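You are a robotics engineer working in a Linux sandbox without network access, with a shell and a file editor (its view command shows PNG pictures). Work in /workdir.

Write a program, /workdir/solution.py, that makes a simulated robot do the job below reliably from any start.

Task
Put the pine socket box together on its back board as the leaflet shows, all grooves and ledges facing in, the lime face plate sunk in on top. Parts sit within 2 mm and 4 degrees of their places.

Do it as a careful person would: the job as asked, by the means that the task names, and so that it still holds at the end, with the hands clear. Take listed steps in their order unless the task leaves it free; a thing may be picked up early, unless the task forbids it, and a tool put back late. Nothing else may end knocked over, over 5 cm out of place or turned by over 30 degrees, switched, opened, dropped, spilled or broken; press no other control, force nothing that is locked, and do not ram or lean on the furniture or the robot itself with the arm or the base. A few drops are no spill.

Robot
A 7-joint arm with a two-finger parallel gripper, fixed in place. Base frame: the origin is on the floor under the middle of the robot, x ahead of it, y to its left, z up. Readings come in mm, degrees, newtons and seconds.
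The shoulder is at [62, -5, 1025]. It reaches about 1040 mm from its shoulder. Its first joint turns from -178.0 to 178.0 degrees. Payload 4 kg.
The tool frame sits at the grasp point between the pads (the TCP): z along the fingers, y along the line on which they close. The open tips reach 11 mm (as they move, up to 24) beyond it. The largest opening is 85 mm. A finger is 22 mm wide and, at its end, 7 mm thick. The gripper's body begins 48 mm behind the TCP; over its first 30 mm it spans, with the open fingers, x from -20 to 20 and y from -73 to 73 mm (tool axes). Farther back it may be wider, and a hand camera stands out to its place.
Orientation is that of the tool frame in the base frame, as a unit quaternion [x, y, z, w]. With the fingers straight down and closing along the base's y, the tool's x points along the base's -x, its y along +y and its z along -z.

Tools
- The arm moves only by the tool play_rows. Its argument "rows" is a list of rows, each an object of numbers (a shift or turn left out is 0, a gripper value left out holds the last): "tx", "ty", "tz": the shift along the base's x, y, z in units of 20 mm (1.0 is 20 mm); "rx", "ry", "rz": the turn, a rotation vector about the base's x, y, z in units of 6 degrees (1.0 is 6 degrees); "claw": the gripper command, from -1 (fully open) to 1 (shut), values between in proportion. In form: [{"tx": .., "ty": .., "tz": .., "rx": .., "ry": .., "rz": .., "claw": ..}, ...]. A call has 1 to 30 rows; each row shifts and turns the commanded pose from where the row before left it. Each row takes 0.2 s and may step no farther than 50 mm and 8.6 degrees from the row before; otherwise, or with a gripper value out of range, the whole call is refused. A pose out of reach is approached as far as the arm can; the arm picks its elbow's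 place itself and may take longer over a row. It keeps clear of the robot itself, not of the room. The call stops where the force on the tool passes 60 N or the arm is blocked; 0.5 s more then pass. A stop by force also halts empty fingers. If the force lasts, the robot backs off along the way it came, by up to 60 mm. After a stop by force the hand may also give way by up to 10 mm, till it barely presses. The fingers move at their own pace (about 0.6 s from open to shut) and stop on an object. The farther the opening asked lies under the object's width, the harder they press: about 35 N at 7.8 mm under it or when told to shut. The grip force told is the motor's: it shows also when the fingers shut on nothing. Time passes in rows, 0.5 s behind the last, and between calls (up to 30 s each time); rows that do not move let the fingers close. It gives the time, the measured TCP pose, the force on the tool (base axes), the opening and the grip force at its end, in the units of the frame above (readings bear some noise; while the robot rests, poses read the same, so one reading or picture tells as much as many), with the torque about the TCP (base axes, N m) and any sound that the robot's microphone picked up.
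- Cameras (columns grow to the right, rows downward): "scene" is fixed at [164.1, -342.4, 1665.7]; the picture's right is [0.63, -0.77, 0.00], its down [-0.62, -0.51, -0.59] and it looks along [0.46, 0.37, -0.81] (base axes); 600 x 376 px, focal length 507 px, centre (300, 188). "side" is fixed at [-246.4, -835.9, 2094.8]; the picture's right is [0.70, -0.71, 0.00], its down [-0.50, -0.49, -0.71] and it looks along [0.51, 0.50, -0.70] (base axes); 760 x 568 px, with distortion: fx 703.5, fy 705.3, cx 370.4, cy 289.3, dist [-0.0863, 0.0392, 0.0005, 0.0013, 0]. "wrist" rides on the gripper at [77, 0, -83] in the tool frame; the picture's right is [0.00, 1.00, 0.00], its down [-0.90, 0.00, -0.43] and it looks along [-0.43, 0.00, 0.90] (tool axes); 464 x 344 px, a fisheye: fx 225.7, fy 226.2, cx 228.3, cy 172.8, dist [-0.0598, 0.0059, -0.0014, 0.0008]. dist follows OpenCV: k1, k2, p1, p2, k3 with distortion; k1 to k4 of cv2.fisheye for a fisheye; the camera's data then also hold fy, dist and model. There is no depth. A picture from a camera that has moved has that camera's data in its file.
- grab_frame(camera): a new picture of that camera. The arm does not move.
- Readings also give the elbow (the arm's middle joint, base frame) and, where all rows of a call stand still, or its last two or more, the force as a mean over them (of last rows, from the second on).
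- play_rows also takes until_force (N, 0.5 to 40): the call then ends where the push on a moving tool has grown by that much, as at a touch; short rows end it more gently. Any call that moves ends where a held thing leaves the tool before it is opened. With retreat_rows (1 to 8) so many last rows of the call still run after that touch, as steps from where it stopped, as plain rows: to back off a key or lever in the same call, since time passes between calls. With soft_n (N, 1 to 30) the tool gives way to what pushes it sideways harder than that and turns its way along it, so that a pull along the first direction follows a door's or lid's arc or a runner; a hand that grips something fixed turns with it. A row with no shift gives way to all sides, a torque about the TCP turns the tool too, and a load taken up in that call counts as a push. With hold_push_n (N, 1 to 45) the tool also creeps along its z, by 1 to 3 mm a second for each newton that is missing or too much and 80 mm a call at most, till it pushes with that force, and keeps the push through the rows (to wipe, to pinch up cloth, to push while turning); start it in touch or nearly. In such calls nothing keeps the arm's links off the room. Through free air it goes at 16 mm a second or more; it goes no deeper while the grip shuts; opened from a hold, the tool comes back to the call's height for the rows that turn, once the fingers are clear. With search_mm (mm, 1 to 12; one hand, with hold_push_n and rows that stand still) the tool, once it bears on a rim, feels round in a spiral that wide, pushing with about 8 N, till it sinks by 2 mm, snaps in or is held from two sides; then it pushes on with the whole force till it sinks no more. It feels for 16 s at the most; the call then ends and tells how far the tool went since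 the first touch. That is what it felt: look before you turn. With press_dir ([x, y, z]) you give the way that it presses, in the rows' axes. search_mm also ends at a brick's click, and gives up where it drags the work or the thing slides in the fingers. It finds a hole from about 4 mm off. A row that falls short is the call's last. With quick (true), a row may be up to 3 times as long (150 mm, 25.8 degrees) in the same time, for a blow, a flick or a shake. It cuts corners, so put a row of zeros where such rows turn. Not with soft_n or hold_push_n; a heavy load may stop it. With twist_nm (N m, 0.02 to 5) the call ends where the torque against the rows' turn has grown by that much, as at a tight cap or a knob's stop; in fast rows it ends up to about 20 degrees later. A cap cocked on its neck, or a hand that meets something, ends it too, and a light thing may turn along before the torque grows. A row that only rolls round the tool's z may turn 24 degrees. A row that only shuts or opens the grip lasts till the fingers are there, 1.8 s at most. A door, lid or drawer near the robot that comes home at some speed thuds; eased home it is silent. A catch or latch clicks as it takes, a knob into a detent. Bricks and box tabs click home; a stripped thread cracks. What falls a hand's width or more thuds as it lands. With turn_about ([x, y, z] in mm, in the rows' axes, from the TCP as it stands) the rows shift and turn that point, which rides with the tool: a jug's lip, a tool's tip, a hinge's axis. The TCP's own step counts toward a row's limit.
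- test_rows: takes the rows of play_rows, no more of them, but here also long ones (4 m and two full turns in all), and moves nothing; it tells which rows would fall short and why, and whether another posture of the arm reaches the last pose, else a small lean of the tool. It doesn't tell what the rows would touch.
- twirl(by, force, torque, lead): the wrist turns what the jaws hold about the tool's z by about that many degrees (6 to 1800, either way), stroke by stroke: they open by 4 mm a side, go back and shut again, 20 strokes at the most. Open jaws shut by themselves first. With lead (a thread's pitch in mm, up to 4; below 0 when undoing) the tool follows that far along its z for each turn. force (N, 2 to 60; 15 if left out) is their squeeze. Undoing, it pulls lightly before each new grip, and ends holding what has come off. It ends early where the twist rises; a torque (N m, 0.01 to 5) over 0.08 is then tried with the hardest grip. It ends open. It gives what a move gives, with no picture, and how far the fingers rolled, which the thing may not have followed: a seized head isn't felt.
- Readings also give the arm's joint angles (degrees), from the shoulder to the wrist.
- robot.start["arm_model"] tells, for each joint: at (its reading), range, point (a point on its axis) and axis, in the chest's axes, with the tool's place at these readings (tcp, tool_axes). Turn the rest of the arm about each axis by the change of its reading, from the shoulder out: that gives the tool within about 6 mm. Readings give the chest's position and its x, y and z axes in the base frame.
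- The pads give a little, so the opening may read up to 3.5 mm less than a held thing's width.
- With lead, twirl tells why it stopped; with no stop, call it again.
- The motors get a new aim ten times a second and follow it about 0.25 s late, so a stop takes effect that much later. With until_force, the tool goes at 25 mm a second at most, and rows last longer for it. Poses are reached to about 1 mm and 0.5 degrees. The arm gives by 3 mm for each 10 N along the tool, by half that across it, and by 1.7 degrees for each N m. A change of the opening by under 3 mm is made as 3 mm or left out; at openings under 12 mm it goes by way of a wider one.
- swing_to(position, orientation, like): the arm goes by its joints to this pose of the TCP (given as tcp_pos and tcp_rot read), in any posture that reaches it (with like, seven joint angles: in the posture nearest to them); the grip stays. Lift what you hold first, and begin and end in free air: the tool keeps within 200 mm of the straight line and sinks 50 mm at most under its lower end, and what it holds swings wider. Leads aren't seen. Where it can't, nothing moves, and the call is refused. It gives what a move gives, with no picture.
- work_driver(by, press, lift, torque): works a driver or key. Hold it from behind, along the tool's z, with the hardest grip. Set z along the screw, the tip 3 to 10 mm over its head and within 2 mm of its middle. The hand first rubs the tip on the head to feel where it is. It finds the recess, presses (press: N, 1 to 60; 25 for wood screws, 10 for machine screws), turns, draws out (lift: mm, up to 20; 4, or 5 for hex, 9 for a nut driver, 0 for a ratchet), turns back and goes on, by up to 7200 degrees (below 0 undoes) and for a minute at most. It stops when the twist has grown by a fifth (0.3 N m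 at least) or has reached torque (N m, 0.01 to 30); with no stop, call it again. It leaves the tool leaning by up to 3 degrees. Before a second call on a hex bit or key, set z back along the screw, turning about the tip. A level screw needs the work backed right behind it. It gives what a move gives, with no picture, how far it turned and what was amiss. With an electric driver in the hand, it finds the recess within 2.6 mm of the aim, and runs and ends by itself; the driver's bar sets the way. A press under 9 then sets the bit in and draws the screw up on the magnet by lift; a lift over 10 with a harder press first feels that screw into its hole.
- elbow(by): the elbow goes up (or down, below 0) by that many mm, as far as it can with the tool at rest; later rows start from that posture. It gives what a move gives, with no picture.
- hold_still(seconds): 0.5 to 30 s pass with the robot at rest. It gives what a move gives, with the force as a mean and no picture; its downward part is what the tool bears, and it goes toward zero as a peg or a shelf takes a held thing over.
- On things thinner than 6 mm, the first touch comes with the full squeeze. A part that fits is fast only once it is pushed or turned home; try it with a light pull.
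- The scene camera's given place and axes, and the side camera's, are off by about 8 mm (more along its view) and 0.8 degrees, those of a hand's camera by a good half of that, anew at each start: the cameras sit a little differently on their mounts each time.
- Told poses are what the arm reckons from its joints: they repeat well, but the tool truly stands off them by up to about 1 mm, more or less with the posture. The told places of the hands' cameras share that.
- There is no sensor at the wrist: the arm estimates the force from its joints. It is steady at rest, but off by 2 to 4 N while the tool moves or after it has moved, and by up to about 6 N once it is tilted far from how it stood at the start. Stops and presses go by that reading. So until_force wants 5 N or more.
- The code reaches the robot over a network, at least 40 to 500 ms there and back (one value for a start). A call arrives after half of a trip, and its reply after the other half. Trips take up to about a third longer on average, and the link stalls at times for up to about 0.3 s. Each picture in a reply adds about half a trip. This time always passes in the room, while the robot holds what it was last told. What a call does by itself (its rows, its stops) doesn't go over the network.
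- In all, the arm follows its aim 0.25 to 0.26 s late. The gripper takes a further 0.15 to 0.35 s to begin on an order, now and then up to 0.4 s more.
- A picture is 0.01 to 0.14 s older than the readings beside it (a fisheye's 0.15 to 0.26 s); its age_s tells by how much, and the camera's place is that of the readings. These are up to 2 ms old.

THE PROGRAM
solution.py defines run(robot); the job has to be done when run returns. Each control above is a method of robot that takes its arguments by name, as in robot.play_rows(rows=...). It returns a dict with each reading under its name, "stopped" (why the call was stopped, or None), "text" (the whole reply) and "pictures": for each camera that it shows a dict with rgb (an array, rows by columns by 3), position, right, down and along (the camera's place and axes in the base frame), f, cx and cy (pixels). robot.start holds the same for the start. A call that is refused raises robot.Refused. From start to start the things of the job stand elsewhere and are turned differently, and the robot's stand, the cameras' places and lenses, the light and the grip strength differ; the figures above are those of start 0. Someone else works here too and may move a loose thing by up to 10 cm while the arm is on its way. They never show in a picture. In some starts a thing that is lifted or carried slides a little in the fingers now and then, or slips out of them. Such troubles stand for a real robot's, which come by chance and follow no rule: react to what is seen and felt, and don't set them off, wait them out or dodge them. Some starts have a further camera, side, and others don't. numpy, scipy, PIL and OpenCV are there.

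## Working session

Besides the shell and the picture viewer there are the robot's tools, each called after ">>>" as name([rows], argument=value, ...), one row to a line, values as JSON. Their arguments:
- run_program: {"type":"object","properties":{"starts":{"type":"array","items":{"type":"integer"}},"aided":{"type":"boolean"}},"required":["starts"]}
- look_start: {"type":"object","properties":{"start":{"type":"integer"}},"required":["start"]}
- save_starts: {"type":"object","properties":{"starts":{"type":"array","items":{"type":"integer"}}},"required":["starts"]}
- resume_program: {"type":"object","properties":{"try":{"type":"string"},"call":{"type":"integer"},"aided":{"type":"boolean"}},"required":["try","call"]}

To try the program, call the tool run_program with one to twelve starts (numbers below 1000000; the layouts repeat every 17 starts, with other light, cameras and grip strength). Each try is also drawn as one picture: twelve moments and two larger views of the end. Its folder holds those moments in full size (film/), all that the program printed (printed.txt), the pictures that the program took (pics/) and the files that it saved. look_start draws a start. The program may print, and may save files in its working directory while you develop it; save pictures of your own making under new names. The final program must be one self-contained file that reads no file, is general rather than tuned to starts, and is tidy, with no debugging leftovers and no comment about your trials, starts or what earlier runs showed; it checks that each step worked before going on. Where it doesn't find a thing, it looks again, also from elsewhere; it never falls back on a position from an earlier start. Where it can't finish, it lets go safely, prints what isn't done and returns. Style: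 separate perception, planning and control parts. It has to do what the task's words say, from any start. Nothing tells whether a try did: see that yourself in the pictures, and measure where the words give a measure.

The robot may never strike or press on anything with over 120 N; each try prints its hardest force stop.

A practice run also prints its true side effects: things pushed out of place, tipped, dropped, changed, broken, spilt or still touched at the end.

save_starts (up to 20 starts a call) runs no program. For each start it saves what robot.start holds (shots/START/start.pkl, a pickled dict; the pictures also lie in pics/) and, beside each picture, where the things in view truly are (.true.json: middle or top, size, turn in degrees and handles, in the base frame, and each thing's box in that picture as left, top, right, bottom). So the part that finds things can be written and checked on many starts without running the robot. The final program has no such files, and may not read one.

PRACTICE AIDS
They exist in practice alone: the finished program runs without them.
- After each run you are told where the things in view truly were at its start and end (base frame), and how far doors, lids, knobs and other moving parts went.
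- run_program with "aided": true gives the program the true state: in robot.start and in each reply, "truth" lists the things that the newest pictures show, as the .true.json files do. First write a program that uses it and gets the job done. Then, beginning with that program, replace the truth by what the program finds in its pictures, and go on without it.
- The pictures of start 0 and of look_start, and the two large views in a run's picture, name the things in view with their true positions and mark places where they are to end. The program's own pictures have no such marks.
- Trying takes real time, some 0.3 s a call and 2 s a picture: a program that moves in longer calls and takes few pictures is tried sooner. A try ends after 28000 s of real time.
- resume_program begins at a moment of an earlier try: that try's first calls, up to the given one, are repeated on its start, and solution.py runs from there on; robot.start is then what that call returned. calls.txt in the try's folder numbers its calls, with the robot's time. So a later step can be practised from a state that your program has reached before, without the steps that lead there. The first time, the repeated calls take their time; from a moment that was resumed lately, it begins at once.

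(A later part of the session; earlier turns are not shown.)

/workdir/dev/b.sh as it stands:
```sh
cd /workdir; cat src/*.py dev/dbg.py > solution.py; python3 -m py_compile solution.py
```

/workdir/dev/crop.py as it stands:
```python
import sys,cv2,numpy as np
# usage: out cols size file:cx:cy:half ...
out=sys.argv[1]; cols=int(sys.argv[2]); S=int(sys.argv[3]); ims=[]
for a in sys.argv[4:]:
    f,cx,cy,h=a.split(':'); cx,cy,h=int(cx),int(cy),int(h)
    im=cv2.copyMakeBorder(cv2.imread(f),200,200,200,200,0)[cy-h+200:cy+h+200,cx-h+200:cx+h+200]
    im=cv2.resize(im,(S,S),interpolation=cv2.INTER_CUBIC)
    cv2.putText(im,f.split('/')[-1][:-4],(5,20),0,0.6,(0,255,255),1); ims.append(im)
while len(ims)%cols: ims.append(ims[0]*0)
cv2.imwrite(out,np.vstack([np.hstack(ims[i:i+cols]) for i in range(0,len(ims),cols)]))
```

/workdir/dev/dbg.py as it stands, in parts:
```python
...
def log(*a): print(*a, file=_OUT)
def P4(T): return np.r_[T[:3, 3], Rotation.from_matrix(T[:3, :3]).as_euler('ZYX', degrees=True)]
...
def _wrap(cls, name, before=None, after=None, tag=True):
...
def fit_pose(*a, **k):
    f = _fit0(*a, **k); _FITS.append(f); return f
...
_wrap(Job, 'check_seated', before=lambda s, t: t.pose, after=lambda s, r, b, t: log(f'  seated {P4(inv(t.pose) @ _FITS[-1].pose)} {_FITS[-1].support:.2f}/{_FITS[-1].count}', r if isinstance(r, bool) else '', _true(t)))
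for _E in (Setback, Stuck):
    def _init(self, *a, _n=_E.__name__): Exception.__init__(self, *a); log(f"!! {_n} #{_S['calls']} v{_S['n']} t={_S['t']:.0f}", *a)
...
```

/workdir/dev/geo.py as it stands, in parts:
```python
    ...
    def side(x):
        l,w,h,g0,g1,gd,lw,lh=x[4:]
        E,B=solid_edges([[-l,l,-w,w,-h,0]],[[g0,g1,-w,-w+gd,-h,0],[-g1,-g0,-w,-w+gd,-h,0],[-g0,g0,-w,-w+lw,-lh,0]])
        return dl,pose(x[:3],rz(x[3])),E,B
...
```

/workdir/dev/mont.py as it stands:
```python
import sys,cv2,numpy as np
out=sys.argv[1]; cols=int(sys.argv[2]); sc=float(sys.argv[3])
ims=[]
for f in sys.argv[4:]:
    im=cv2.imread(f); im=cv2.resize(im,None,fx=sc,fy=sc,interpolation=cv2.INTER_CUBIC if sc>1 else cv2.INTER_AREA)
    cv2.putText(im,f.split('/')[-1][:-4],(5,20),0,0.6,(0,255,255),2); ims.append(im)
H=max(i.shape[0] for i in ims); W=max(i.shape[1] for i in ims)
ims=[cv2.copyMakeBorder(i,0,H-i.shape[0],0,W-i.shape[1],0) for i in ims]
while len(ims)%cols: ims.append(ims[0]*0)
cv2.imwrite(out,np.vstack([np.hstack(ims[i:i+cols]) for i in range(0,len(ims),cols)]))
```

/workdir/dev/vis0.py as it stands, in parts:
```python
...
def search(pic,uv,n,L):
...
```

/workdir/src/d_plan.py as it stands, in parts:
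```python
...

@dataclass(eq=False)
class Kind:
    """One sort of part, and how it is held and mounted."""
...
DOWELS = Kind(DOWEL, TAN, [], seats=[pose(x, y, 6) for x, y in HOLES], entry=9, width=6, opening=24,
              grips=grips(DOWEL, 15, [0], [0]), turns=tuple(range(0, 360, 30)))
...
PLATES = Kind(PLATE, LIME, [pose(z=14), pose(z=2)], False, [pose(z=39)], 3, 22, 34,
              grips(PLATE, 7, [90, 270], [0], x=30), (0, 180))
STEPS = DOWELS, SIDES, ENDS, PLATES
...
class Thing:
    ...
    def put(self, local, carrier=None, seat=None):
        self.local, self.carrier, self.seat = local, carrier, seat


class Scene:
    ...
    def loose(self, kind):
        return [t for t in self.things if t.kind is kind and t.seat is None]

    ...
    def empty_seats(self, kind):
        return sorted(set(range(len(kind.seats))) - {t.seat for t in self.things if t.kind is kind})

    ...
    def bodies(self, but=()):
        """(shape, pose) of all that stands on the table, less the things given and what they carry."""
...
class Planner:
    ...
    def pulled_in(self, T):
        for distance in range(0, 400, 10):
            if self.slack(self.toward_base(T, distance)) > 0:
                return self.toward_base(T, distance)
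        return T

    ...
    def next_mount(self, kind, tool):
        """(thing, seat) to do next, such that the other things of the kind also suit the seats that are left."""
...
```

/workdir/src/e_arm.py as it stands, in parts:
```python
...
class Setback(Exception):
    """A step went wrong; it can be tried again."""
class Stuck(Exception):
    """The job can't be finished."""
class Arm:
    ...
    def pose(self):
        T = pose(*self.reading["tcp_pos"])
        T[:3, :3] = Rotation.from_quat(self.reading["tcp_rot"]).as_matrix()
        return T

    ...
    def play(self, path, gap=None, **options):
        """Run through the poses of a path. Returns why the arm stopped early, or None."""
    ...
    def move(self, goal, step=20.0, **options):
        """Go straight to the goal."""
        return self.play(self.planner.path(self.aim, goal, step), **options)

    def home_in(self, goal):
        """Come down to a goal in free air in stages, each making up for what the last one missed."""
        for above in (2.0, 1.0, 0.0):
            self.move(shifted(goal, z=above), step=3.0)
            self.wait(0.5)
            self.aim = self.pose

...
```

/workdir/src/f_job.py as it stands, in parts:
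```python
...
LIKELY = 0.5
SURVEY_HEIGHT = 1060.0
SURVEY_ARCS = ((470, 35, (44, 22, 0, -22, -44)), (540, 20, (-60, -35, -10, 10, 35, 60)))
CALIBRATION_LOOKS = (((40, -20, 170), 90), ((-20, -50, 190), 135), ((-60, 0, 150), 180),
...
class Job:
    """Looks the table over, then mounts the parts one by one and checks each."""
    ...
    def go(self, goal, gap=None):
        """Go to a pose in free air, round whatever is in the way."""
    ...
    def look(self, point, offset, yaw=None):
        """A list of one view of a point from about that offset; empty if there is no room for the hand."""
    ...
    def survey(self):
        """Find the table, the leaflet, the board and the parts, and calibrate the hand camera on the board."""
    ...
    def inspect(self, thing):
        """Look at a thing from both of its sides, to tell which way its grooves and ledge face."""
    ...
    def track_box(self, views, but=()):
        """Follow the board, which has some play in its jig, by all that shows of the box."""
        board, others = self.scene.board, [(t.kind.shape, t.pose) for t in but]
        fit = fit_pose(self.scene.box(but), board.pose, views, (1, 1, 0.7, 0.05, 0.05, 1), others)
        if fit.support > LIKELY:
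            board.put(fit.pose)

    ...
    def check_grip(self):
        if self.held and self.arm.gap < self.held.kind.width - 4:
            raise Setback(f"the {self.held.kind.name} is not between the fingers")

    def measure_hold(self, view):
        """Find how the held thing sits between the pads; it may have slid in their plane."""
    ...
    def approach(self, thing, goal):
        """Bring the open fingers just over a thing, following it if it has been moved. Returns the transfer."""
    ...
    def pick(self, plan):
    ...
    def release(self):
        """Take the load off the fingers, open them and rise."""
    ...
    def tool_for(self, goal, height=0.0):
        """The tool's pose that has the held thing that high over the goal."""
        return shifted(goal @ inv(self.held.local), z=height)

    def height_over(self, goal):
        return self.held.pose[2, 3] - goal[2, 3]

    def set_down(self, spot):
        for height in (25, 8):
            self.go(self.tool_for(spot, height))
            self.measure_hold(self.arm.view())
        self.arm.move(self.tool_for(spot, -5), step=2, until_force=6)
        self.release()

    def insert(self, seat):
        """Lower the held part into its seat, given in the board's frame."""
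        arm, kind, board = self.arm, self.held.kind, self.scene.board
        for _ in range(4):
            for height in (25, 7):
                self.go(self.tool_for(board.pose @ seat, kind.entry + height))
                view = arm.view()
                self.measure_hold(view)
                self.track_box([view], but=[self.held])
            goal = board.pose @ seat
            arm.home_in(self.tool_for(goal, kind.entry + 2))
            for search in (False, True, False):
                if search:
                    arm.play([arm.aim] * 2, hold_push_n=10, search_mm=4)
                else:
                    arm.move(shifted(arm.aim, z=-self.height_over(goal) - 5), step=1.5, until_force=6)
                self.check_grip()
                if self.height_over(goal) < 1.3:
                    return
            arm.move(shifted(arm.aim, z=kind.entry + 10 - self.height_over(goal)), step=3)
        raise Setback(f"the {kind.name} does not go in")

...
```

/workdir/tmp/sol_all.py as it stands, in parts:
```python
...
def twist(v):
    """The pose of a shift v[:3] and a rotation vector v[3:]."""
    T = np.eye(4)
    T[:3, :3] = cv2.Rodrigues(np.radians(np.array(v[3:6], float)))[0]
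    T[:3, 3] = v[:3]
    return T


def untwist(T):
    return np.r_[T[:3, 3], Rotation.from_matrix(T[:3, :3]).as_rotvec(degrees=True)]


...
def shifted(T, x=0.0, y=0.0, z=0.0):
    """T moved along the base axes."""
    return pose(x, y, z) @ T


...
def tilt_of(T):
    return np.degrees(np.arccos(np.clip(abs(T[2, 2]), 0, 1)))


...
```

```bash
cd /workdir && cut -c1-260 runs/012_start0/log.txt | grep -v "^    find" | awk 'NR<42 || /MOUNT long/{p=1} p' | head -150
```

```text
survey [669.9  -24.7  755.27  89.99   0.06  -0.02] [-2.02  3.34 -0.75 -0.01 -0.5  -0.1 ] [('dowel block', array([505., -34.,  85.])), ('face plate', array([580., 346.,  90.])), ('long side', array([ 597., -189.,  166.])), ('long side', array([ 692., -267.,    
MOUNT dowel #51 t=110
  spot dowel block True moved [-0.05 -0.95  0.13  0.18] | true-mine [-0.01 -0.6  -0.2 ] yaw 179.4 size [160.0, 36.0, 12.0]
  spot dowel block True moved [ 0.26  0.2  -0.15 -0.38] | true-mine [ 0.17 -0.87 -0.05] yaw 179.8 size [160.0, 36.0, 12.0]
  pick #57 cost 0.1 final True at [500.81 -93.92 783.34 115.2   -0.    -0.01]
    #59 t=159 5 {'until_force': 8} p=[500.8 -93.7 786.9] F=[ 3.1 -2.  -2.5] gap=24.0  
  home_in err [ 0.09 -0.06 -0.14] [-0.71 -0.38 -0.14]
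  hold v18 [ 0.33 -0.01 -0.21 -0.07 -1.62 -0.  ] 0.66/25 [-1.44 -0.15  5.84  0.03  5.76 -0.  ] 0.68/25 | true-mine [ 0.68 -0.1   0.16] yaw 149.9 size [6.0, 6.0, 30.0]
  hold v19 [ 0.31  0.11 -0.26 -0.29 -1.85 -0.  ] 0.71/26 [-1.46 -0.16  5.83  0.18  5.72 -0.01] 0.72/25 | true-mine [-0.09 -0.7  -0.24] yaw 150.8 size [6.0, 6.0, 30.0]
  box [ 0.21 -0.05 -0.58 -0.05] 0.95/156
  hold v20 [ 0.13  0.1  -0.23 -0.34 -1.16 -0.  ] 0.69/26 [-5.    0.08  4.35 -0.22  5.02  0.01] 0.70/26 | true-mine [ 0.01 -0.7   0.26] yaw 150.8 size [6.0, 6.0, 30.0]
  box [ 0.24 -0.03  0.16  0.01] 0.92/138
  home_in err [-0.13  0.13  0.21] [ 0.2  -0.12  0.07]
    #83 t=194 11 {'until_force': 6} p=[637.3  35.2 785.2] F=[ 1.9 -2.  -0.7] gap=6.0 stopped in row 11: the force on the tool changed by as much as was asked; the commanded pose now lies on the r 
  release [59.62 32.96  6.17 30.21  0.05  0.18] [ 1.9 -2.  -0.7]
  box [-0.31 -0.05  0.2  -0.06] 0.93/401
  seated [ 0.47  0.08 -0.38  0.03  0.8   1.35] 0.78/88  | true-mine [-0.15 -0.51  0.04] yaw -178.9 size [6.0, 6.0, 30.0]
MOUNT dowel #92 t=208
  spot dowel block True moved [ 0.07  0.41 -0.25 -0.  ] | true-mine [-0.43  0.03  0.2 ] yaw 179.8 size [160.0, 36.0, 12.0]
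  spot dowel block True moved [-0.23  0.25  0.28 -0.01] | true-mine [-0.16  0.24 -0.08] yaw 179.8 size [160.0, 36.0, 12.0]
  pick #98 cost 0.1 final True at [503.48 -54.17 783.38 175.19  -0.01   0.  ]
    #100 t=223 5 {'until_force': 8} p=[503.  -54.2 787.4] F=[ 2.1  0.  -1.6] gap=24.0  
  home_in err [0.13 0.22 0.34] [ 0.22 -0.03  0.22]
  hold v25 [ 0.42  0.23 -0.01 -0.2  -1.19 -0.  ] 0.71/27 [-1.82  0.21  3.16 -0.22 -2.99 -0.01] 0.71/27 | true-mine [0.12 0.04 0.32] yaw 89.5 size [6.0, 6.0, 30.0]
  hold v26 [ 0.77 -0.04  0.53  0.42  1.42 -0.  ] 0.73/27 [ 5.13  0.22 -6.02  0.21  3.89 -0.01] 0.78/27 | true-mine [ 0.03 -0.47 -0.18] yaw 89.4 size [6.0, 6.0, 30.0]
  box [-0.09 -0.45  0.38  0.02] 0.94/167
  hold v27 [ 0.68 -0.04  0.63 -0.04  1.7   0.  ] 0.66/25 [-1.41 -0.37 -0.12  0.   10.8  -0.  ] 0.77/32 | true-mine [0.48 0.47 0.62] yaw 89.9 size [6.0, 6.0, 30.0]
  box [-0.19  0.1  -0.18 -0.02] 0.93/147
  home_in err [ 0.05 -0.22  0.22] [-0.21 -0.45 -0.28]
    #124 t=259 11 {'until_force': 6} p=[637.3 -85.1 785.5] F=[ 0.1  1.6 -2.3] gap=6.0 stopped in row 11: the force on the tool changed by as much as was asked; the commanded pose now lies on the r 
  release [-60.43  32.91   5.72 150.22   0.15   0.16] [ 0.1  1.6 -2.3]
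  box [ 0.35  0.1  -0.31  0.08] 0.91/433
  seated [-0.32  0.41  0.85 -0.07  0.1   1.25] 0.79/92  | true-mine [-0.25  0.46  0.04] yaw -121.0 size [6.0, 6.0, 30.0]
MOUNT dowel #133 t=273
  spot dowel block True moved [-0.07 -0.09 -0.05 -0.01] | true-mine [-0.24  0.32 -0.03] yaw 179.8 size [160.0, 36.0, 12.0]
  spot dowel block True moved [-0.27  0.22 -0.01  0.15] | true-mine [ 0.    0.57 -0.02] yaw 179.7 size [160.0, 36.0, 12.0]
  pick #139 cost 0.1 final True at [506.63 -14.63 783.32 175.33  -0.    -0.  ]
    #141 t=289 5 {'until_force': 8} p=[506.8 -14.5 787.1] F=[-1.5 -1.4 -3. ] gap=24.0  
  home_in err [-0.23  0.01  0.43] [-0.33 -0.57 -0.42]
  hold v32 [ 0.43  0.21 -0.15 -0.13 -1.48 -0.  ] 0.69/27 [ 0.08 -0.14  3.36  0.35  6.15 -0.02] 0.62/26 | true-mine [ 0.33 -0.18  0.38] yaw 89.2 size [6.0, 6.0, 30.0]
  hold v33 [ 0.48  0.16 -0.12 -0.25 -1.46 -0.  ] 0.70/27 [-1.77  0.07  3.08 -0.26 -3.19 -0.01] 0.69/26 | true-mine [-0.58 -0.12  0.28] yaw 89.2 size [6.0, 6.0, 30.0]
  box [ 0.03 -0.11  0.33 -0.05] 0.94/164
  hold v34 [ 0.23  0.26 -0.04 -0.16 -0.7  -0.  ] 0.65/27 [-5.9  -0.08  6.1  -0.25  4.42  0.01] 0.70/26 | true-mine [-0.47 -0.15 -0.12] yaw 89.3 size [6.0, 6.0, 30.0]
  box [-0.14  0.2   0.06 -0.02] 0.93/148
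  home_in err [-0.23  0.04 -0.16] [0.38 0.3  0.19]
    #165 t=326 11 {'until_force': 6} p=[704.   35.5 784.4] F=[ 0.4 -1.  -2.4] gap=6.0 stopped in row 11: the force on the tool changed by as much as was asked; the commanded pose now lies on the r 
  release [ 59.81 -33.57   5.29 -30.16   0.22  -0.08] [ 0.4 -1.  -2.4]
  box [-0.23 -0.29 -0.35 -0.17] 0.86/375
  seated [ 0.64 -0.82 -0.35 -0.02  0.45 -0.33] 0.75/88  | true-mine [ 0.23 -0.01  0.02] yaw 59.3 size [6.0, 6.0, 30.0]
MOUNT dowel #174 t=343
  spot dowel block True moved [-0.35 -0.17 -0.06 -0.07] | true-mine [-0.13 -0.07  0.04] yaw 179.7 size [160.0, 36.0, 12.0]
  spot dowel block True moved [-0.38  0.11  0.1  -0.1 ] | true-mine [ 0.    0.3  -0.06] yaw 179.8 size [160.0, 36.0, 12.0]
  pick #180 cost 0.1 final True at [510.06  24.49 783.35 175.16  -0.     0.  ]
    #182 t=358 5 {'until_force': 8} p=[510.4  24.7 787.5] F=[ 2.2 -0.9 -3.3] gap=24.0  
  home_in err [-0.34 -0.1   0.14] [ 0.04  0.21 -0.15]
  hold v39 [ 0.33  0.29 -0.08 -0.08 -1.35 -0.  ] 0.72/27 [ 1.06 -0.07  2.15  0.34  8.02 -0.02] 0.91/26 | true-mine [ 0.43  0.44 -0.05] yaw 89.7 size [6.0, 6.0, 30.0]
  hold v40 [ 0.4   0.1  -0.09  0.   -0.74 -0.  ] 0.73/26 [-3.43 -0.17  8.94  0.21  5.03 -0.01] 0.62/25 | true-mine [0.49 0.41 0.55] yaw 90.7 size [6.0, 6.0, 30.0]
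  box [-0.32  0.01  0.48  0.44] 0.92/178
  hold v41 [ 0.35 -0.13  0.12  0.28 -0.65  0.  ] 0.64/27 [-5.13 -0.35 -1.75 -0.18 -6.69 -0.01] 0.47/31 | true-mine [0.09 0.01 0.35] yaw 89.7 size [6.0, 6.0, 30.0]
  box [ 0.23 -0.4  -0.28 -0.44] 0.90/162
  home_in err [ 0.21 -0.32  0.01] [0.37 0.31 0.02]
    #206 t=396 11 {'until_force': 6} p=[703.7 -84.8 785. ] F=[ 2.  -0.4 -2.3] gap=6.0 stopped in row 11: the force on the tool changed by as much as was asked; the commanded pose now lies on the r 
  release [ -59.71  -33.3     5.62 -149.99    0.02    0.38] [ 2.  -0.4 -2.3]
  box [ 0.17  0.1  -0.1   0.21] 0.86/385
  seated [-0.31 -0.38 -0.87 -0.   -0.01 -0.51] 0.76/88  | true-mine [ 0.28 -0.21 -0.12] yaw -59.9 size [6.0, 6.0, 30.0]
MOUNT long side #215 t=412
  spot long side True moved [ 0.48  0.01 -0.08 -0.09] | true-mine [ 0.43  0.13 -0.89] yaw 0.1 size [220.0, 14.0, 40.0]
  spot long side True moved [ 0.07 -0.33  0.12 -0.07] | true-mine [ 0.15 -0.05 -0.94] yaw 0.1 size [220.0, 14.0, 40.0]
  spot long side True moved [-0.75 -0.04 -0.49 -0.1 ] | true-mine [-0.31  0.28 -0.4 ] yaw 0.2 size [220.0, 14.0, 40.0]
  spot long side True moved [ 0.25 -0.07 -0.18  0.08] | true-mine [-0.08  0.14 -0.22] yaw 0.1 size [220.0, 14.0, 40.0]
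  pick #233 cost 1.0 final True at [ 611.63 -192.81  784.52  165.87   -0.     -0.  ]
    #235 t=456 5 {'until_force': 8} p=[ 612.2 -192.7  788.2] F=[ 2.4 -2.5 -1. ] gap=38.0  
  home_in err [-0.16 -0.33  0.35] [ 0.07  0.11 -0.02]
  hold v50 [-0.02  0.24 -0.26 -0.02 -0.38 -0.02] 0.86/126 [-0.02  0.24 -0.26 -0.02 -0.38 -0.02] 0.86/126 | true-mine [ 0.43  0.19 -0.16] yaw -0.2 size [220.0, 14.0, 40.0]
  hold v51 [ 0.03 -0.11 -0.2  -0.41 -0.07 -0.06] 0.82/161 [ 0.03 -0.11 -0.2  -0.41 -0.07 -0.06] 0.82/161 | true-mine [ 0.54 -0.71  0.69] yaw 0.0 size [220.0, 14.0, 40.0]
  box [ 0.05 -0.24  0.02 -0.1 ] 0.95/92
  hold v52 [ 0.01 -0.01  0.02 -0.17 -0.    0.03] 0.78/160 [ 0.01 -0.01  0.02 -0.17 -0.    0.03] 0.78/160 | true-mine [ 0.18 -0.44  0.67] yaw 0.5 size [220.0, 14.0, 40.0]
  box [ 0.22 -0.07  0.13 -0.03] 0.90/87
  home_in err [0.31 0.26 0.29] [-0.19  0.06  0.06]
    #259 t=495 19 {'until_force': 6} p=[638.7 -39.3 799.3] F=[ 2.7 -1.7 -1.2] gap=14.0 stopped in row 19: the force on the tool changed by as much as was asked; the commanded pose now lies on the r 
  release [ 0.12 32.84 19.4   0.12 -0.14  0.26] [ 2.7 -1.7 -1.2]
  box [-0.33 -0.09 -0.26 -0.04] 0.85/308
  seated [ 0.33 -0.08  0.26  0.17  0.13 -0.82] 0.86/568  | true-mine [-0.18 -0.32  0.05] yaw 0.2 size [220.0, 14.0, 40.0]
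MOUNT long side #268 t=510
  spot long side True moved [-0.34 -0.03 -0.65  0.04] | true-mine [ 0.48  0.02 -0.3 ] yaw 0.1 size [220.0, 14.0, 40.0]
  spot long side True moved [ 0.14  0.05 -0.04  0.03] | true-mine [ 0.35 -0.05 -0.25] yaw 0.1 size [220.0, 14.0, 40.0]
  pick #274 cost 1.6 final True at [ 704.57 -265.38  784.41 -173.06    8.     -0.  ]
    #276 t=528 5 {'until_force': 8} p=[ 704.3 -265.8  787.8] F=[ 0.5 -2.6 -0.9] gap=38.4  
  home_in err [-0.12 -0.16 -0.16] [0.03 0.18 0.59]
  hold v57 [-0.2  -0.15 -0.04  0.08 -0.06 -0.21] 0.87/109 [-0.62  0.01  2.56  0.5   1.44 -0.22] 0.86/109 | true-mine [0.74 0.1  0.09] yaw -0.0 size [220.0, 14.0, 40.0]
  hold v58 [ 0.18  0.02 -1.22  0.03  0.09 -0.04] 0.84/112 [ 0.18  0.02 -1.22  0.03  0.09 -0.04] 0.84/112 | true-mine [-0.12 -0.43  1.22] yaw 0.4 size [220.0, 14.0, 40.0]
  box [ 0.32  0.12 -0.3   0.09] 0.90/244
  hold v59 [-0.    0.05  0.05  0.02 -0.15  0.  ] 0.86/112 [-0.    0.05  0.05  0.02 -0.15  0.  ] 0.86/112 | true-mine [ 0.79 -0.2   1.19] yaw 0.3 size [220.0, 14.0, 40.0]
  box [-0.05  0.28 -0.28 -0.02] 0.89/232
  home_in err [-0.04  0.39 -0.22] [-0.11 -0.2  -0.05]
    #300 t=568 19 {'until_force': 6} p=[704.3 -37.9 800. ] F=[ 2.6 -2.1 -2.1] gap=14.0 stopped in row 19: the force on the tool changed by as much as was asked; the commanded pose now lies on the r 
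  release [ -0.18 -33.42  19.65 179.89   0.04   0.01] [ 2.6 -2.1 -2.1]
  box [-0.07 -0.34  0.57  0.09] 0.79/659
  seated [ 0.12  0.37  0.16 -0.14  0.03  0.3 ] 0.88/617  | true-mine [-0.06 -0.37 -0.04] yaw 0.1 size [220.0, 14.0, 40.0]
MOUNT end piece #309 t=582
  spot end piece True moved [-0.36  0.33 -0.88  0.54] | true-mine [ 0.21 -0.3   0.26] yaw -0.3 size [12.0, 61.0, 40.0]
  spot end piece True moved [ 0.32 -0.41  0.    0.07] | true-mine [ 0.38 -0.14 -0.48] yaw 0.3 size [12.0, 61.0, 40.0]
  spot end piece True moved [-0.13  0.08 -0.19 -0.07] | true-mine [ 0.44 -0.28 -0.29] yaw 0.3 size [12.0, 61.0, 40.0]
  spot end piece True moved [-0.11  0.03 -0.02 -0.02] | true-mine [ 0.51 -0.37 -0.27] yaw 0.3 size [12.0, 61.0, 40.0]
  pick #327 cost 1.2 final True at [494.49 217.37 784.57 141.66  -0.    -0.  ]
    #329 t=624 5 {'until_force': 8} p=[494.2 217.8 788.9] F=[ 0.6 -1.6 -4. ] gap=34.4  
  home_in err [ 0.18  0.18 -0.19] [ 0.21 -0.57  0.13]
  hold v68 [ 0.16 -0.04  0.21  0.2   0.78 -0.08] 0.85/100 [ 0.37 -0.04  0.68  0.2   0.8  -0.09] 0.85/100 | true-mine [ 0.43 -0.43 -0.78] yaw 0.3 size [12.0, 61.0, 40.0]
  hold v69 [-0.29 -0.05  0.18  0.18 -0.69 -0.  ] 0.85/102 [-0.32 -0.04  0.12  0.18 -0.68 -0.01] 0.85/102 | true-mine [ 0.38 -0.16 -1.07] yaw 0.1 size [12.0, 61.0, 40.0]
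  box [-0.22 -0.23  0.39 -0.17] 0.81/711
  hold v70 [ 0.1   0.02  0.1   0.06 -0.05 -0.09] 0.80/101 [ 0.1   0.02  0.1   0.06 -0.05 -0.09] 0.80/101 | true-mine [ 0.08  0.12 -0.97] yaw 0.2 size [12.0, 61.0, 40.0]
  box [-0.23  0.07 -0.18  0.08] 0.85/607
  home_in err [ 0.47 -0.08 -0.03] [-0.22 -0.43  0.54]
    #353 t=665 30 {'until_force': 6} p=[670.6  67.1 799.4] F=[2.4 0.3 2.5] gap=12.0  
    #354 t=666 2 {'until_force': 6} p=[670.9  67.2 799.4] F=[0.5 0.2 7.1] gap=12.0  
  release [ 92.17   0.33  20.54 -90.03   0.04   0.47] [0.5 0.2 7.1]
  box [0.13 0.09 0.51 0.06] 0.85/1526
  seated [ 0.25  0.11 -0.29  0.07  0.12 -1.06] 0.92/209  | true-mine [-0.25  0.93 -0.69] yaw 0.1 size [12.0, 61.0, 40.0]
MOUNT end piece #363 t=679
  spot end piece True moved [0.48 0.14 0.52 0.04] | true-mine [ 0.52 -0.69 -0.26] yaw -0.4 size [12.0, 61.0, 40.0]
  spot end piece True moved [-0.05  0.11  0.    0.07] | true-mine [ 0.6  -0.61 -0.26] yaw -0.4 size [12.0, 61.0, 40.0]
  pick #369 cost 8.0 final True at [642.67 366.31 783.79 111.44  16.   -10.01]
    #371 t=726 5 {'until_force': 8} p=[642.7 365.4 786.7] F=[ 0.  -0.4 -1.7] gap=34.0  
  home_in err [-0.07 -0.48 -0.06] [-0.27 -1.01 -0.49]
  hold v75 [-0.07 -0.01  0.48 -0.18  0.68  0.05] 0.85/121 [-0.07 -0.01  0.48 -0.18  0.68  0.05] 0.85/121 | true-mine [ 0.65 -0.92  0.21] yaw -0.3 size [12.0, 61.0, 40.0]
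  hold v76 [ 0.35  0.13 -0.46  0.32  0.38  0.06] 0.85/93 [ 0.35  0.13 -0.46  0.32  0.38  0.06] 0.85/93 | true-mine [ 0.6  -0.29  0.09] yaw 0.4 size [12.0, 61.0, 40.0]
  box [ 0.54 -0.02 -0.29 -0.06] 0.75/626
  hold v77 [-0.14  0.    0.75 -0.03 -0.11  0.16] 0.83/94 [-0.14  0.    0.75 -0.03 -0.11  0.16] 0.83/94 | true-mine [ 1.11 -0.34 -0.64] yaw -0.5 size [12.0, 61.0, 40.0]
  box [-0.   -0.02  0.14  0.06] 0.79/644
  home_in err [ 0.37 -0.07 -0.04] [-0.21 -0.38 -0.43]
    #395 t=771 30 {'until_force': 6} p=[ 668.3 -116.2  798.2] F=[-1.1 -1.5  2.2] gap=12.0  
    #396 t=772 2 {'until_force': 6} p=[ 668.6 -116.3  798.2] F=[-1.8 -0.7  6.4] gap=12.0  
  release [-91.97  -0.37  19.76  90.14  -0.04  -0.  ] [-1.8 -0.7  6.4]
  box [ 0.04 -0.08  0.17  0.17] 0.81/1542
  seated [ 0.62 -0.41  0.75 -0.61 -0.65  0.33] 0.91/241  | true-mine [-0.35  0.35 -0.65] yaw -0.1 size [12.0, 61.0, 40.0]
MOUNT face plate #405 t=785
  spot face plate True moved [-0.08  0.29 -0.49 -0.05] | true-mine [ 0.27 -0.52 -0.2 ] yaw -179.9 size [179.0, 59.0, 4.0]
  spot face plate True moved [-0.15 -0.13  0.56  0.1 ] | true-mine [ 0.14 -0.37 -0.76] yaw 180.0 size [179.0, 59.0, 4.0]
  pick #411 cost 1.5 final True at [ 579.89  315.37  774.05 -179.96   -0.01   -0.01]
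    #413 t=806 5 {'until_force': 8} p=[579.8 315.5 777.3] F=[ 0.2 -1.6 -4.2] gap=34.0  
  home_in err [-0.12 -0.36 -0.04] [ 0.11 -0.67  0.05]
  hold v82 [-0.11  0.03  0.04  0.1   0.04  0.  ] 0.77/227 [-0.11  0.02  0.04  0.03  0.05  0.  ] 0.77/227 | true-mine [ 0.51  0.03 -0.6 ] yaw -0.0 size [179.0, 59.0, 4.0]
  hold v83 [ 0.04 -0.05 -0.03 -0.16  0.04  0.03] 0.79/227 [ 0.04 -0.06 -0.04 -0.23  0.03  0.03] 0.79/227 | true-mine [ 0.03 -0.21 -0.59] yaw -0.1 size [179.0, 59.0, 4.0]
  box [ 0.04 -0.34 -0.22 -0.04] 0.82/577
  hold v84 [-0.12  0.03 -0.09 -0.12 -0.1   0.08] 0.80/227 [-0.12  0.02 -0.08 -0.17 -0.1   0.08] 0.80/227 | true-mine [-0.2  -0.03 -0.9 ] yaw -0.2 size [179.0, 59.0, 4.0]
  box [-0.32 -0.01 -0.06  0.03] 0.78/456
  home_in err [ 0.41  0.07 -0.3 ] [ 0.33 -0.55 -0.15]
    #437 t=844 7 {'until_force': 6} p=[672.4 -55.4 817. ] F=[ 1.  -1.6 -3.3] gap=21.2 stopped in row 6: the force on the tool changed by as much as was asked; the commanded pose now lies on the ro 
    #438 t=861 2 {'hold_push_n': 10, 'search_mm': 4} p=[663.3 -53.5 814.4] F=[ 5.9 -3.6  6.6] gap=21.2  ['the tool went since the first touch: [-9.0, 1.9, -2.8]']
  release [   1.26    8.45   39.34 -179.61   -0.28    0.04] [ 5.9 -3.6  6.6]
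```

```bash
cd /workdir && tail -5 runs/012_start0/log.txt | cut -c1-260; grep -n "" runs/012_start0/calls.txt | sed -n 434,440p | cut -c1-300; R=runs/012_start0; python3 dev/mont.py tmp/a.png 2 2 $R/v083* $R/v084* $R/v085* $R/v086*
```

```text
    #438 t=861 2 {'hold_push_n': 10, 'search_mm': 4} p=[663.3 -53.5 814.4] F=[ 5.9 -3.6  6.6] gap=21.2  ['the tool went since the first touch: [-9.0, 1.9, -2.8]']
  release [   1.26    8.45   39.34 -179.61   -0.28    0.04] [ 5.9 -3.6  6.6]
  box [ 0. -0.  0. -0.] 0.44/1167
  seated [ 1.78 -1.81  0.33  0.22  0.21  2.14] 0.50/777  | true-mine [-8.49  1.64  0.58] yaw 179.9 size [179.0, 59.0, 4.0]
END calls 448 views 87 t=878 real 324
434:434 839.1 s hold_still
435:435 840.2 s play_rows
436:436 841.6 s hold_still
437:437 843.7 s play_rows
438:438 861.3 s play_rows
439:439 862.4 s play_rows
440:440 864.1 s play_rows
```

View /workdir/tmp/a.png

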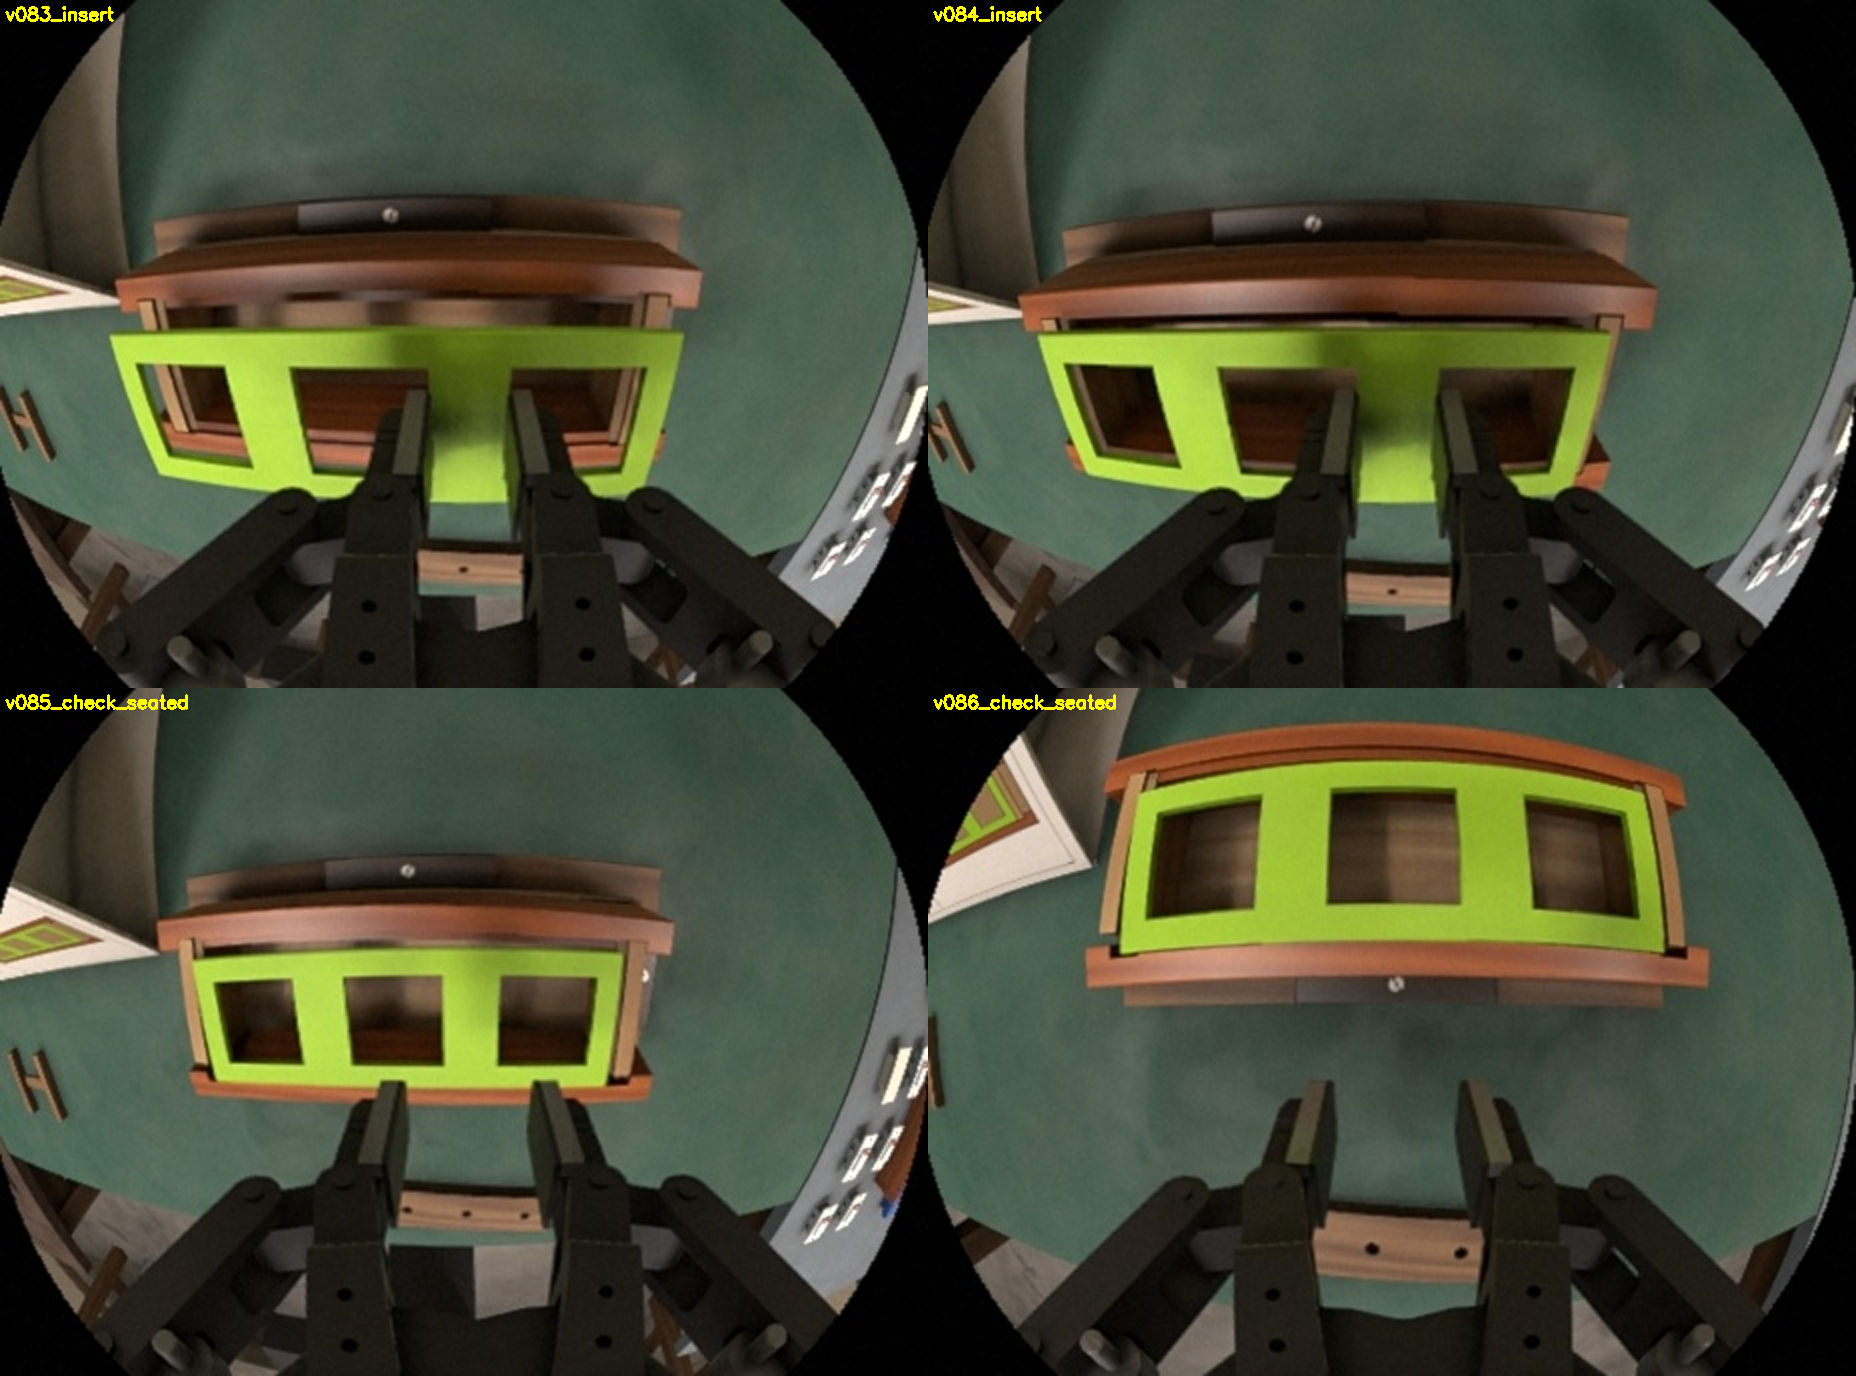

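```bash
cd /workdir && R=$(ls -d runs/008_start0); python3 dev/crop.py tmp/a.png 4 420 $R/v010_dowel_held.png:234:235:60 $R/v011_dowel_hover.png:234:235:60 $R/v015_dowel_held.png:234:235:60 $R/v026_dowel_hover.png:234:235:60; python3 - <<'EOF'
import cv2,numpy as np
im=cv2.imread('/workdir/tmp/a.png'); cv2.imwrite('/workdir/tmp/a.png',np.vstack([im,(255*(im/255.)**.5).astype(np.uint8)]))
EOF
grep -h "commanded pose" runs/008_start0/printed.txt | head -2 | cut -c1-400
```

```text
down     t=74.2 p=[637.5  34.9 791.9] err=[ 0.75 -0.46 -0.  ] [ 0.03 -0.    0.24] F=[ 0.4 -0.1 -3.5] M=[-0.01, 0.13, 0.11] gap=6.0 33.1 stopped in row 8: the force on the tool changed by as much as was asked; the commanded pose now lies on the row's line, as far along as the tool got []
down     t=135.2 p=[636.8 -84.2 789.9] err=[-0.22  0.41  0.01] [0.03 0.21 0.22] F=[ 0.2  0.9 -1.1] M=[-0.13, 0.07, 0.12] gap=6.0 32.3 stopped in row 8: the force on the tool changed by as much as was asked; the commanded pose now lies on the row's line, as far along as the tool got []
```

View /workdir/tmp/a.png

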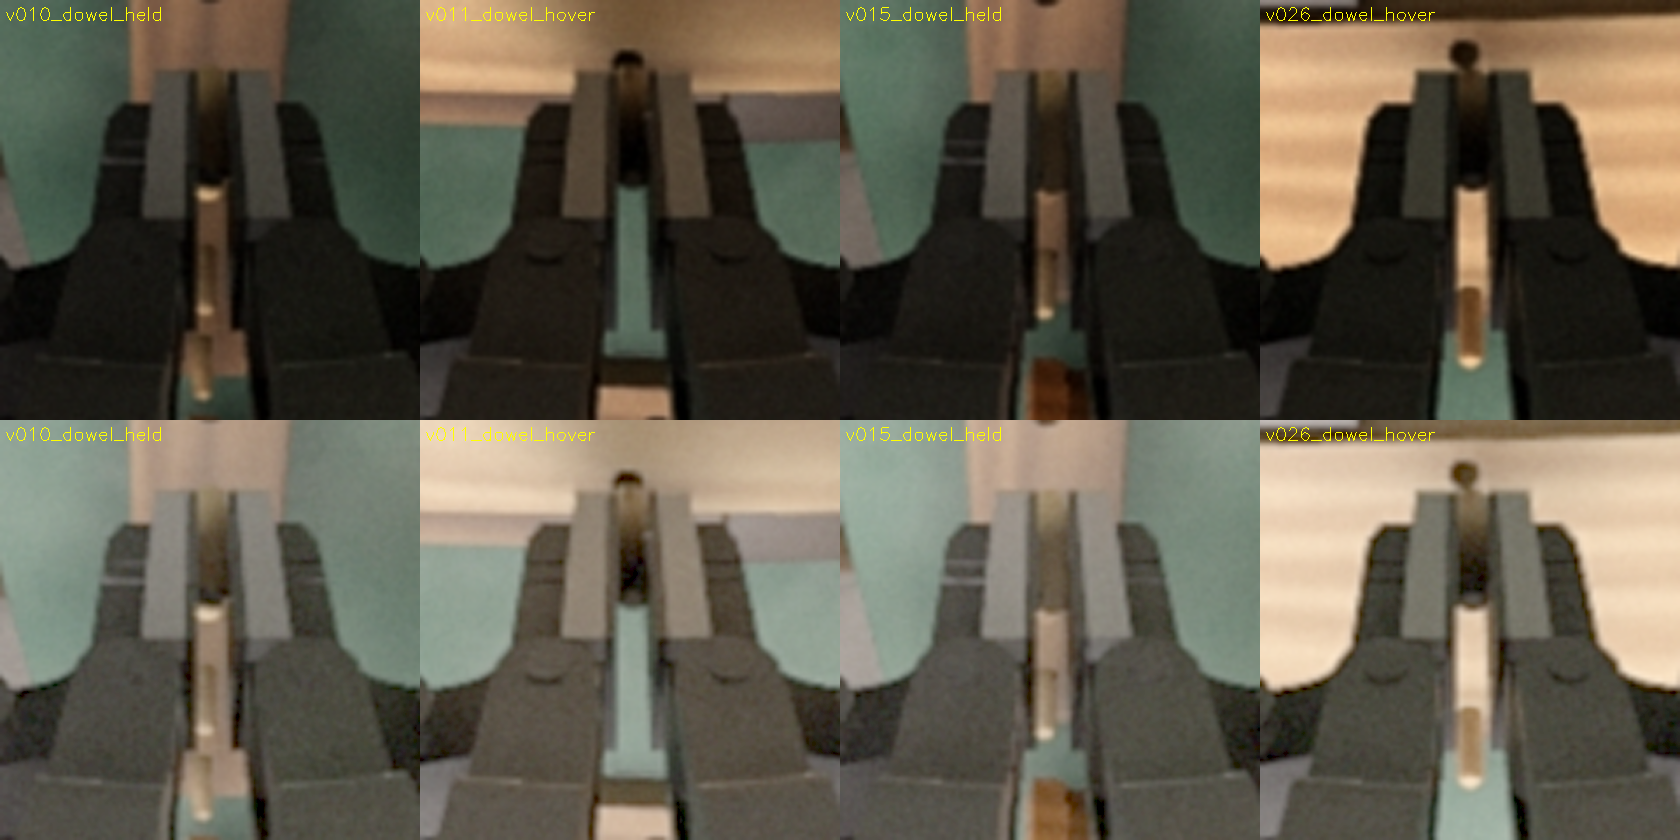

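```bash
cd /workdir && python3 - <<'EOF'
p='src/d_plan.py'; s=open(p).read()
s=s.replace('''@dataclass(eq=False)
class Thing:''','''def corner_first(shape):
    """Poses, from its seat, that work a plate into its recess.

    One corner dips in and is pushed against both walls; then the far end and the far edge are laid down.
    """
    corner = pose(*shape.high[:2], shape.low[2])
    return [corner @ pose(x, y, z, 0, pitch, roll) @ inv(corner) for x, y, z, pitch, roll in (
        (-2.2, -2.2, 6.0, 2, -6), (-2.2, -2.2, 1.3, 2, -6), (1.4, 1.6, 1.3, 2, -6), (1.4, 1.6, 1.3, 0, -6),
        (0.0, 1.6, 1.3, 0, -4), (0.0, 1.6, 1.1, 0, 0), (0.0, 0.0, 1.1, 0, 0))]


@dataclass(eq=False)
class Thing:''')
open(p,'w').write(s)
p='src/e_arm.py'; s=open(p).read()
s=s.replace('''        for above in (2.0, 1.0, 0.0):''','''        for above in (1.5, 0.0):''')
open(p,'w').write(s)
p='src/f_job.py'; s=open(p).read()
i=s.index('    def insert(self, seat)')
s=s[:i]+'''    def lower(self, goal):
        """Lower the held part till it bears on something. Returns whether it is down at the goal."""
        drop = self.height_over(goal) + 5
        self.arm.move(shifted(self.arm.aim, z=-drop), step=max(1.5, drop / 28), until_force=6)
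        self.check_grip()
        return self.height_over(goal) < 1.3

    def enter_straight(self, goal):
        """Lower the held part; where it meets a rim, lift it and try a little to the side."""
        arm, kind = self.arm, self.held.kind
        for x, y in PROBES:
            arm.home_in(self.tool_for(goal @ pose(x, y), kind.entry + 2))
            if self.lower(goal) or self.height_over(goal) < kind.entry - 3 and self.lower(goal):
                return True
            if kind is DOWELS:
                arm.play([arm.aim] * 2, hold_push_n=10, search_mm=4)
                return self.height_over(goal) < 1.3 or self.lower(goal)
            arm.move(shifted(arm.aim, z=kind.entry + 4 - self.height_over(goal)), step=3)
        return False

    def enter_tilted(self, goal):
        """Work the held plate into its recess."""
        arm = self.arm
        stages = [self.tool_for(goal @ T) for T in corner_first(self.held.kind.shape)]
        arm.move(shifted(stages[0], z=3), step=3)
        arm.home_in(stages[0])
        path = [a @ twist(t * untwist(inv(a) @ b)) for a, b in zip(stages, stages[1:]) for t in (1 / 3, 2 / 3, 1, 1)]
        arm.play(path, until_force=10)
        return self.lower(goal) and tilt_of(self.held.pose) < 1.5

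    def insert(self, seat):
        """Bring the held part into its seat, given in the board's frame."""
        arm, kind, board = self.arm, self.held.kind, self.scene.board
        for _ in range(4):
            for height in (25, 8):
                self.go(self.tool_for(board.pose @ seat, kind.entry + height))
                view = arm.view()
                self.measure_hold(view)
                self.track_box([view], but=[self.held])
            goal = board.pose @ seat
            if self.enter_tilted(goal) if kind is PLATES else self.enter_straight(goal):
                return
            arm.move(shifted(arm.aim, z=kind.entry + 10 - self.height_over(goal)), step=3)
        raise Setback(f"the {kind.name} does not go in")

    # ---- mounting

    def check_seated(self, thing):
        """Whether a part that has been let go sits in its seat; if not, it counts as loose again."""
        kind, point = thing.kind, thing.pose[:3, 3]
        self.go(self.planner.pulled_in(shifted(self.arm.aim, z=35)))
        views = [self.arm.view()]
        if kind is not DOWELS:
            views += self.look(point, 0.8 * (self.scene.board.pose[:3, 3] - point) + (-50, 0, 160), 180)
        self.track_box(views, but=[thing])
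        others = self.scene.bodies(but=[thing])
        fit = fit_pose(kind.shape, thing.pose, views, (2, 2, 2, 2, 2, 2), others)
        return fit

    def mount(self, kind):
        scene = self.scene
        if not scene.loose(kind):
            raise Stuck(f"a {kind.name} is missing")
        if kind.handed and len(scene.loose(kind)) == 2:
            for thing in scene.loose(kind):
                self.inspect(thing)
        thing, seat = self.planner.next_mount(kind, self.arm.aim)
        while True:
            plan = self.approach(thing, scene.board.pose @ kind.seats[seat])
            local = inv(scene.board.pose) @ plan.goal
            self.pick(plan)
            if plan.final:
                break
            self.set_down(plan.goal)
        self.insert(local)
        self.release()
        thing.put(kind.seats[seat], scene.board, seat)
        self.check_seated(thing)

    def assemble(self):
        self.survey()
        for kind in STEPS:
            while self.scene.empty_seats(kind):
                self.mount(kind)
        self.go(self.planner.pulled_in(shifted(self.arm.aim, z=100)))


def run(robot):
    job = Job(robot)
    try:
        job.assemble()
    except (Stuck, Setback) as trouble:
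        print(f"Not finished: {trouble}.")
        job.held = None
        job.arm.view()
        job.arm.move(shifted(job.arm.aim, z=60), gap=85)
        point = np.r_[job.arm.aim[:2, 3], job.scene.level]
        job.look(point, (-60, 70, 250)), job.look(point, (-20, -70, 200))
'''
s=s.replace('''SURVEY_HEIGHT = 1060.0
''','''PROBES = ((0, 0), (0, 0.7), (0, -0.7), (0.7, 0), (-0.7, 0), (0.6, 1.1), (-0.6, -1.1), (-1.1, 0.6), (1.1, -0.6))
SURVEY_HEIGHT = 1060.0
''')
open(p,'w').write(s)
EOF
cat > dev/sum.py <<'EOF'
import sys,glob,re
for d in sorted(glob.glob(f'/workdir/runs/{sys.argv[1]}*')):
    try: L=open(d+'/log.txt').read().split('\n')
    except: continue
    ev=[]; kind=''; pecks={}
    for l in L:
        if l.startswith('MOUNT'): kind=l.split()[1]; key=kind[0]+str(len(pecks)); pecks[key]=0
        if l.startswith('  lower'): pecks[key]+=1
        if l.startswith('!!') or 'SEEK' in l or 'SETDOWN' in l or 'RECOVER' in l: ev.append(f'[{kind}] '+l.strip()[:130])
        m=re.search(r'spot .* moved \[(.*?)\]',l)
        if m:
            v=[float(x) for x in m.group(1).split()]
            if max(map(abs,v))>6: ev.append(l.strip()[:90])
        m=re.search(r'hold (v\d+) \[(.*?)\] (\S+).*true-mine \[(.*?)\]',l)
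        if m:
            v=[float(x) for x in m.group(2).split()]; t=[float(x) for x in m.group(4).split()]
            if max(map(abs,t))>2.5 or (kind!='dowel' and max(map(abs,v))>1.8): ev.append(f'[{kind}] '+l.strip()[:170])
        if l.startswith('    #') and not re.search(r'force on the tool changed|since the first touch',l) and re.search(r'gap=\S+ +\S',l): ev.append(f'[{kind}] '+l.strip()[:330])
    print(d.split('/')[-1],L[-2],' '.join(f'{k[0]}{v}' for k,v in pecks.items()))
    for e in ev[:int(sys.argv[2]) if len(sys.argv)>2 else 8]: print('     ',e)
EOF
python3 - <<'EOF'
p='/workdir/dev/dbg.py'; s=open(p).read()
s=s.replace("for _E in (Setback","_wrap(Job, 'lower', after=lambda s, r, b, g: log('  lower', r, P4(inv(g) @ s.held.pose)), tag=False)\nfor _E in (Setback")
open(p,'w').write(s)
EOF
sh dev/b.sh
```

```text
(no output)
```

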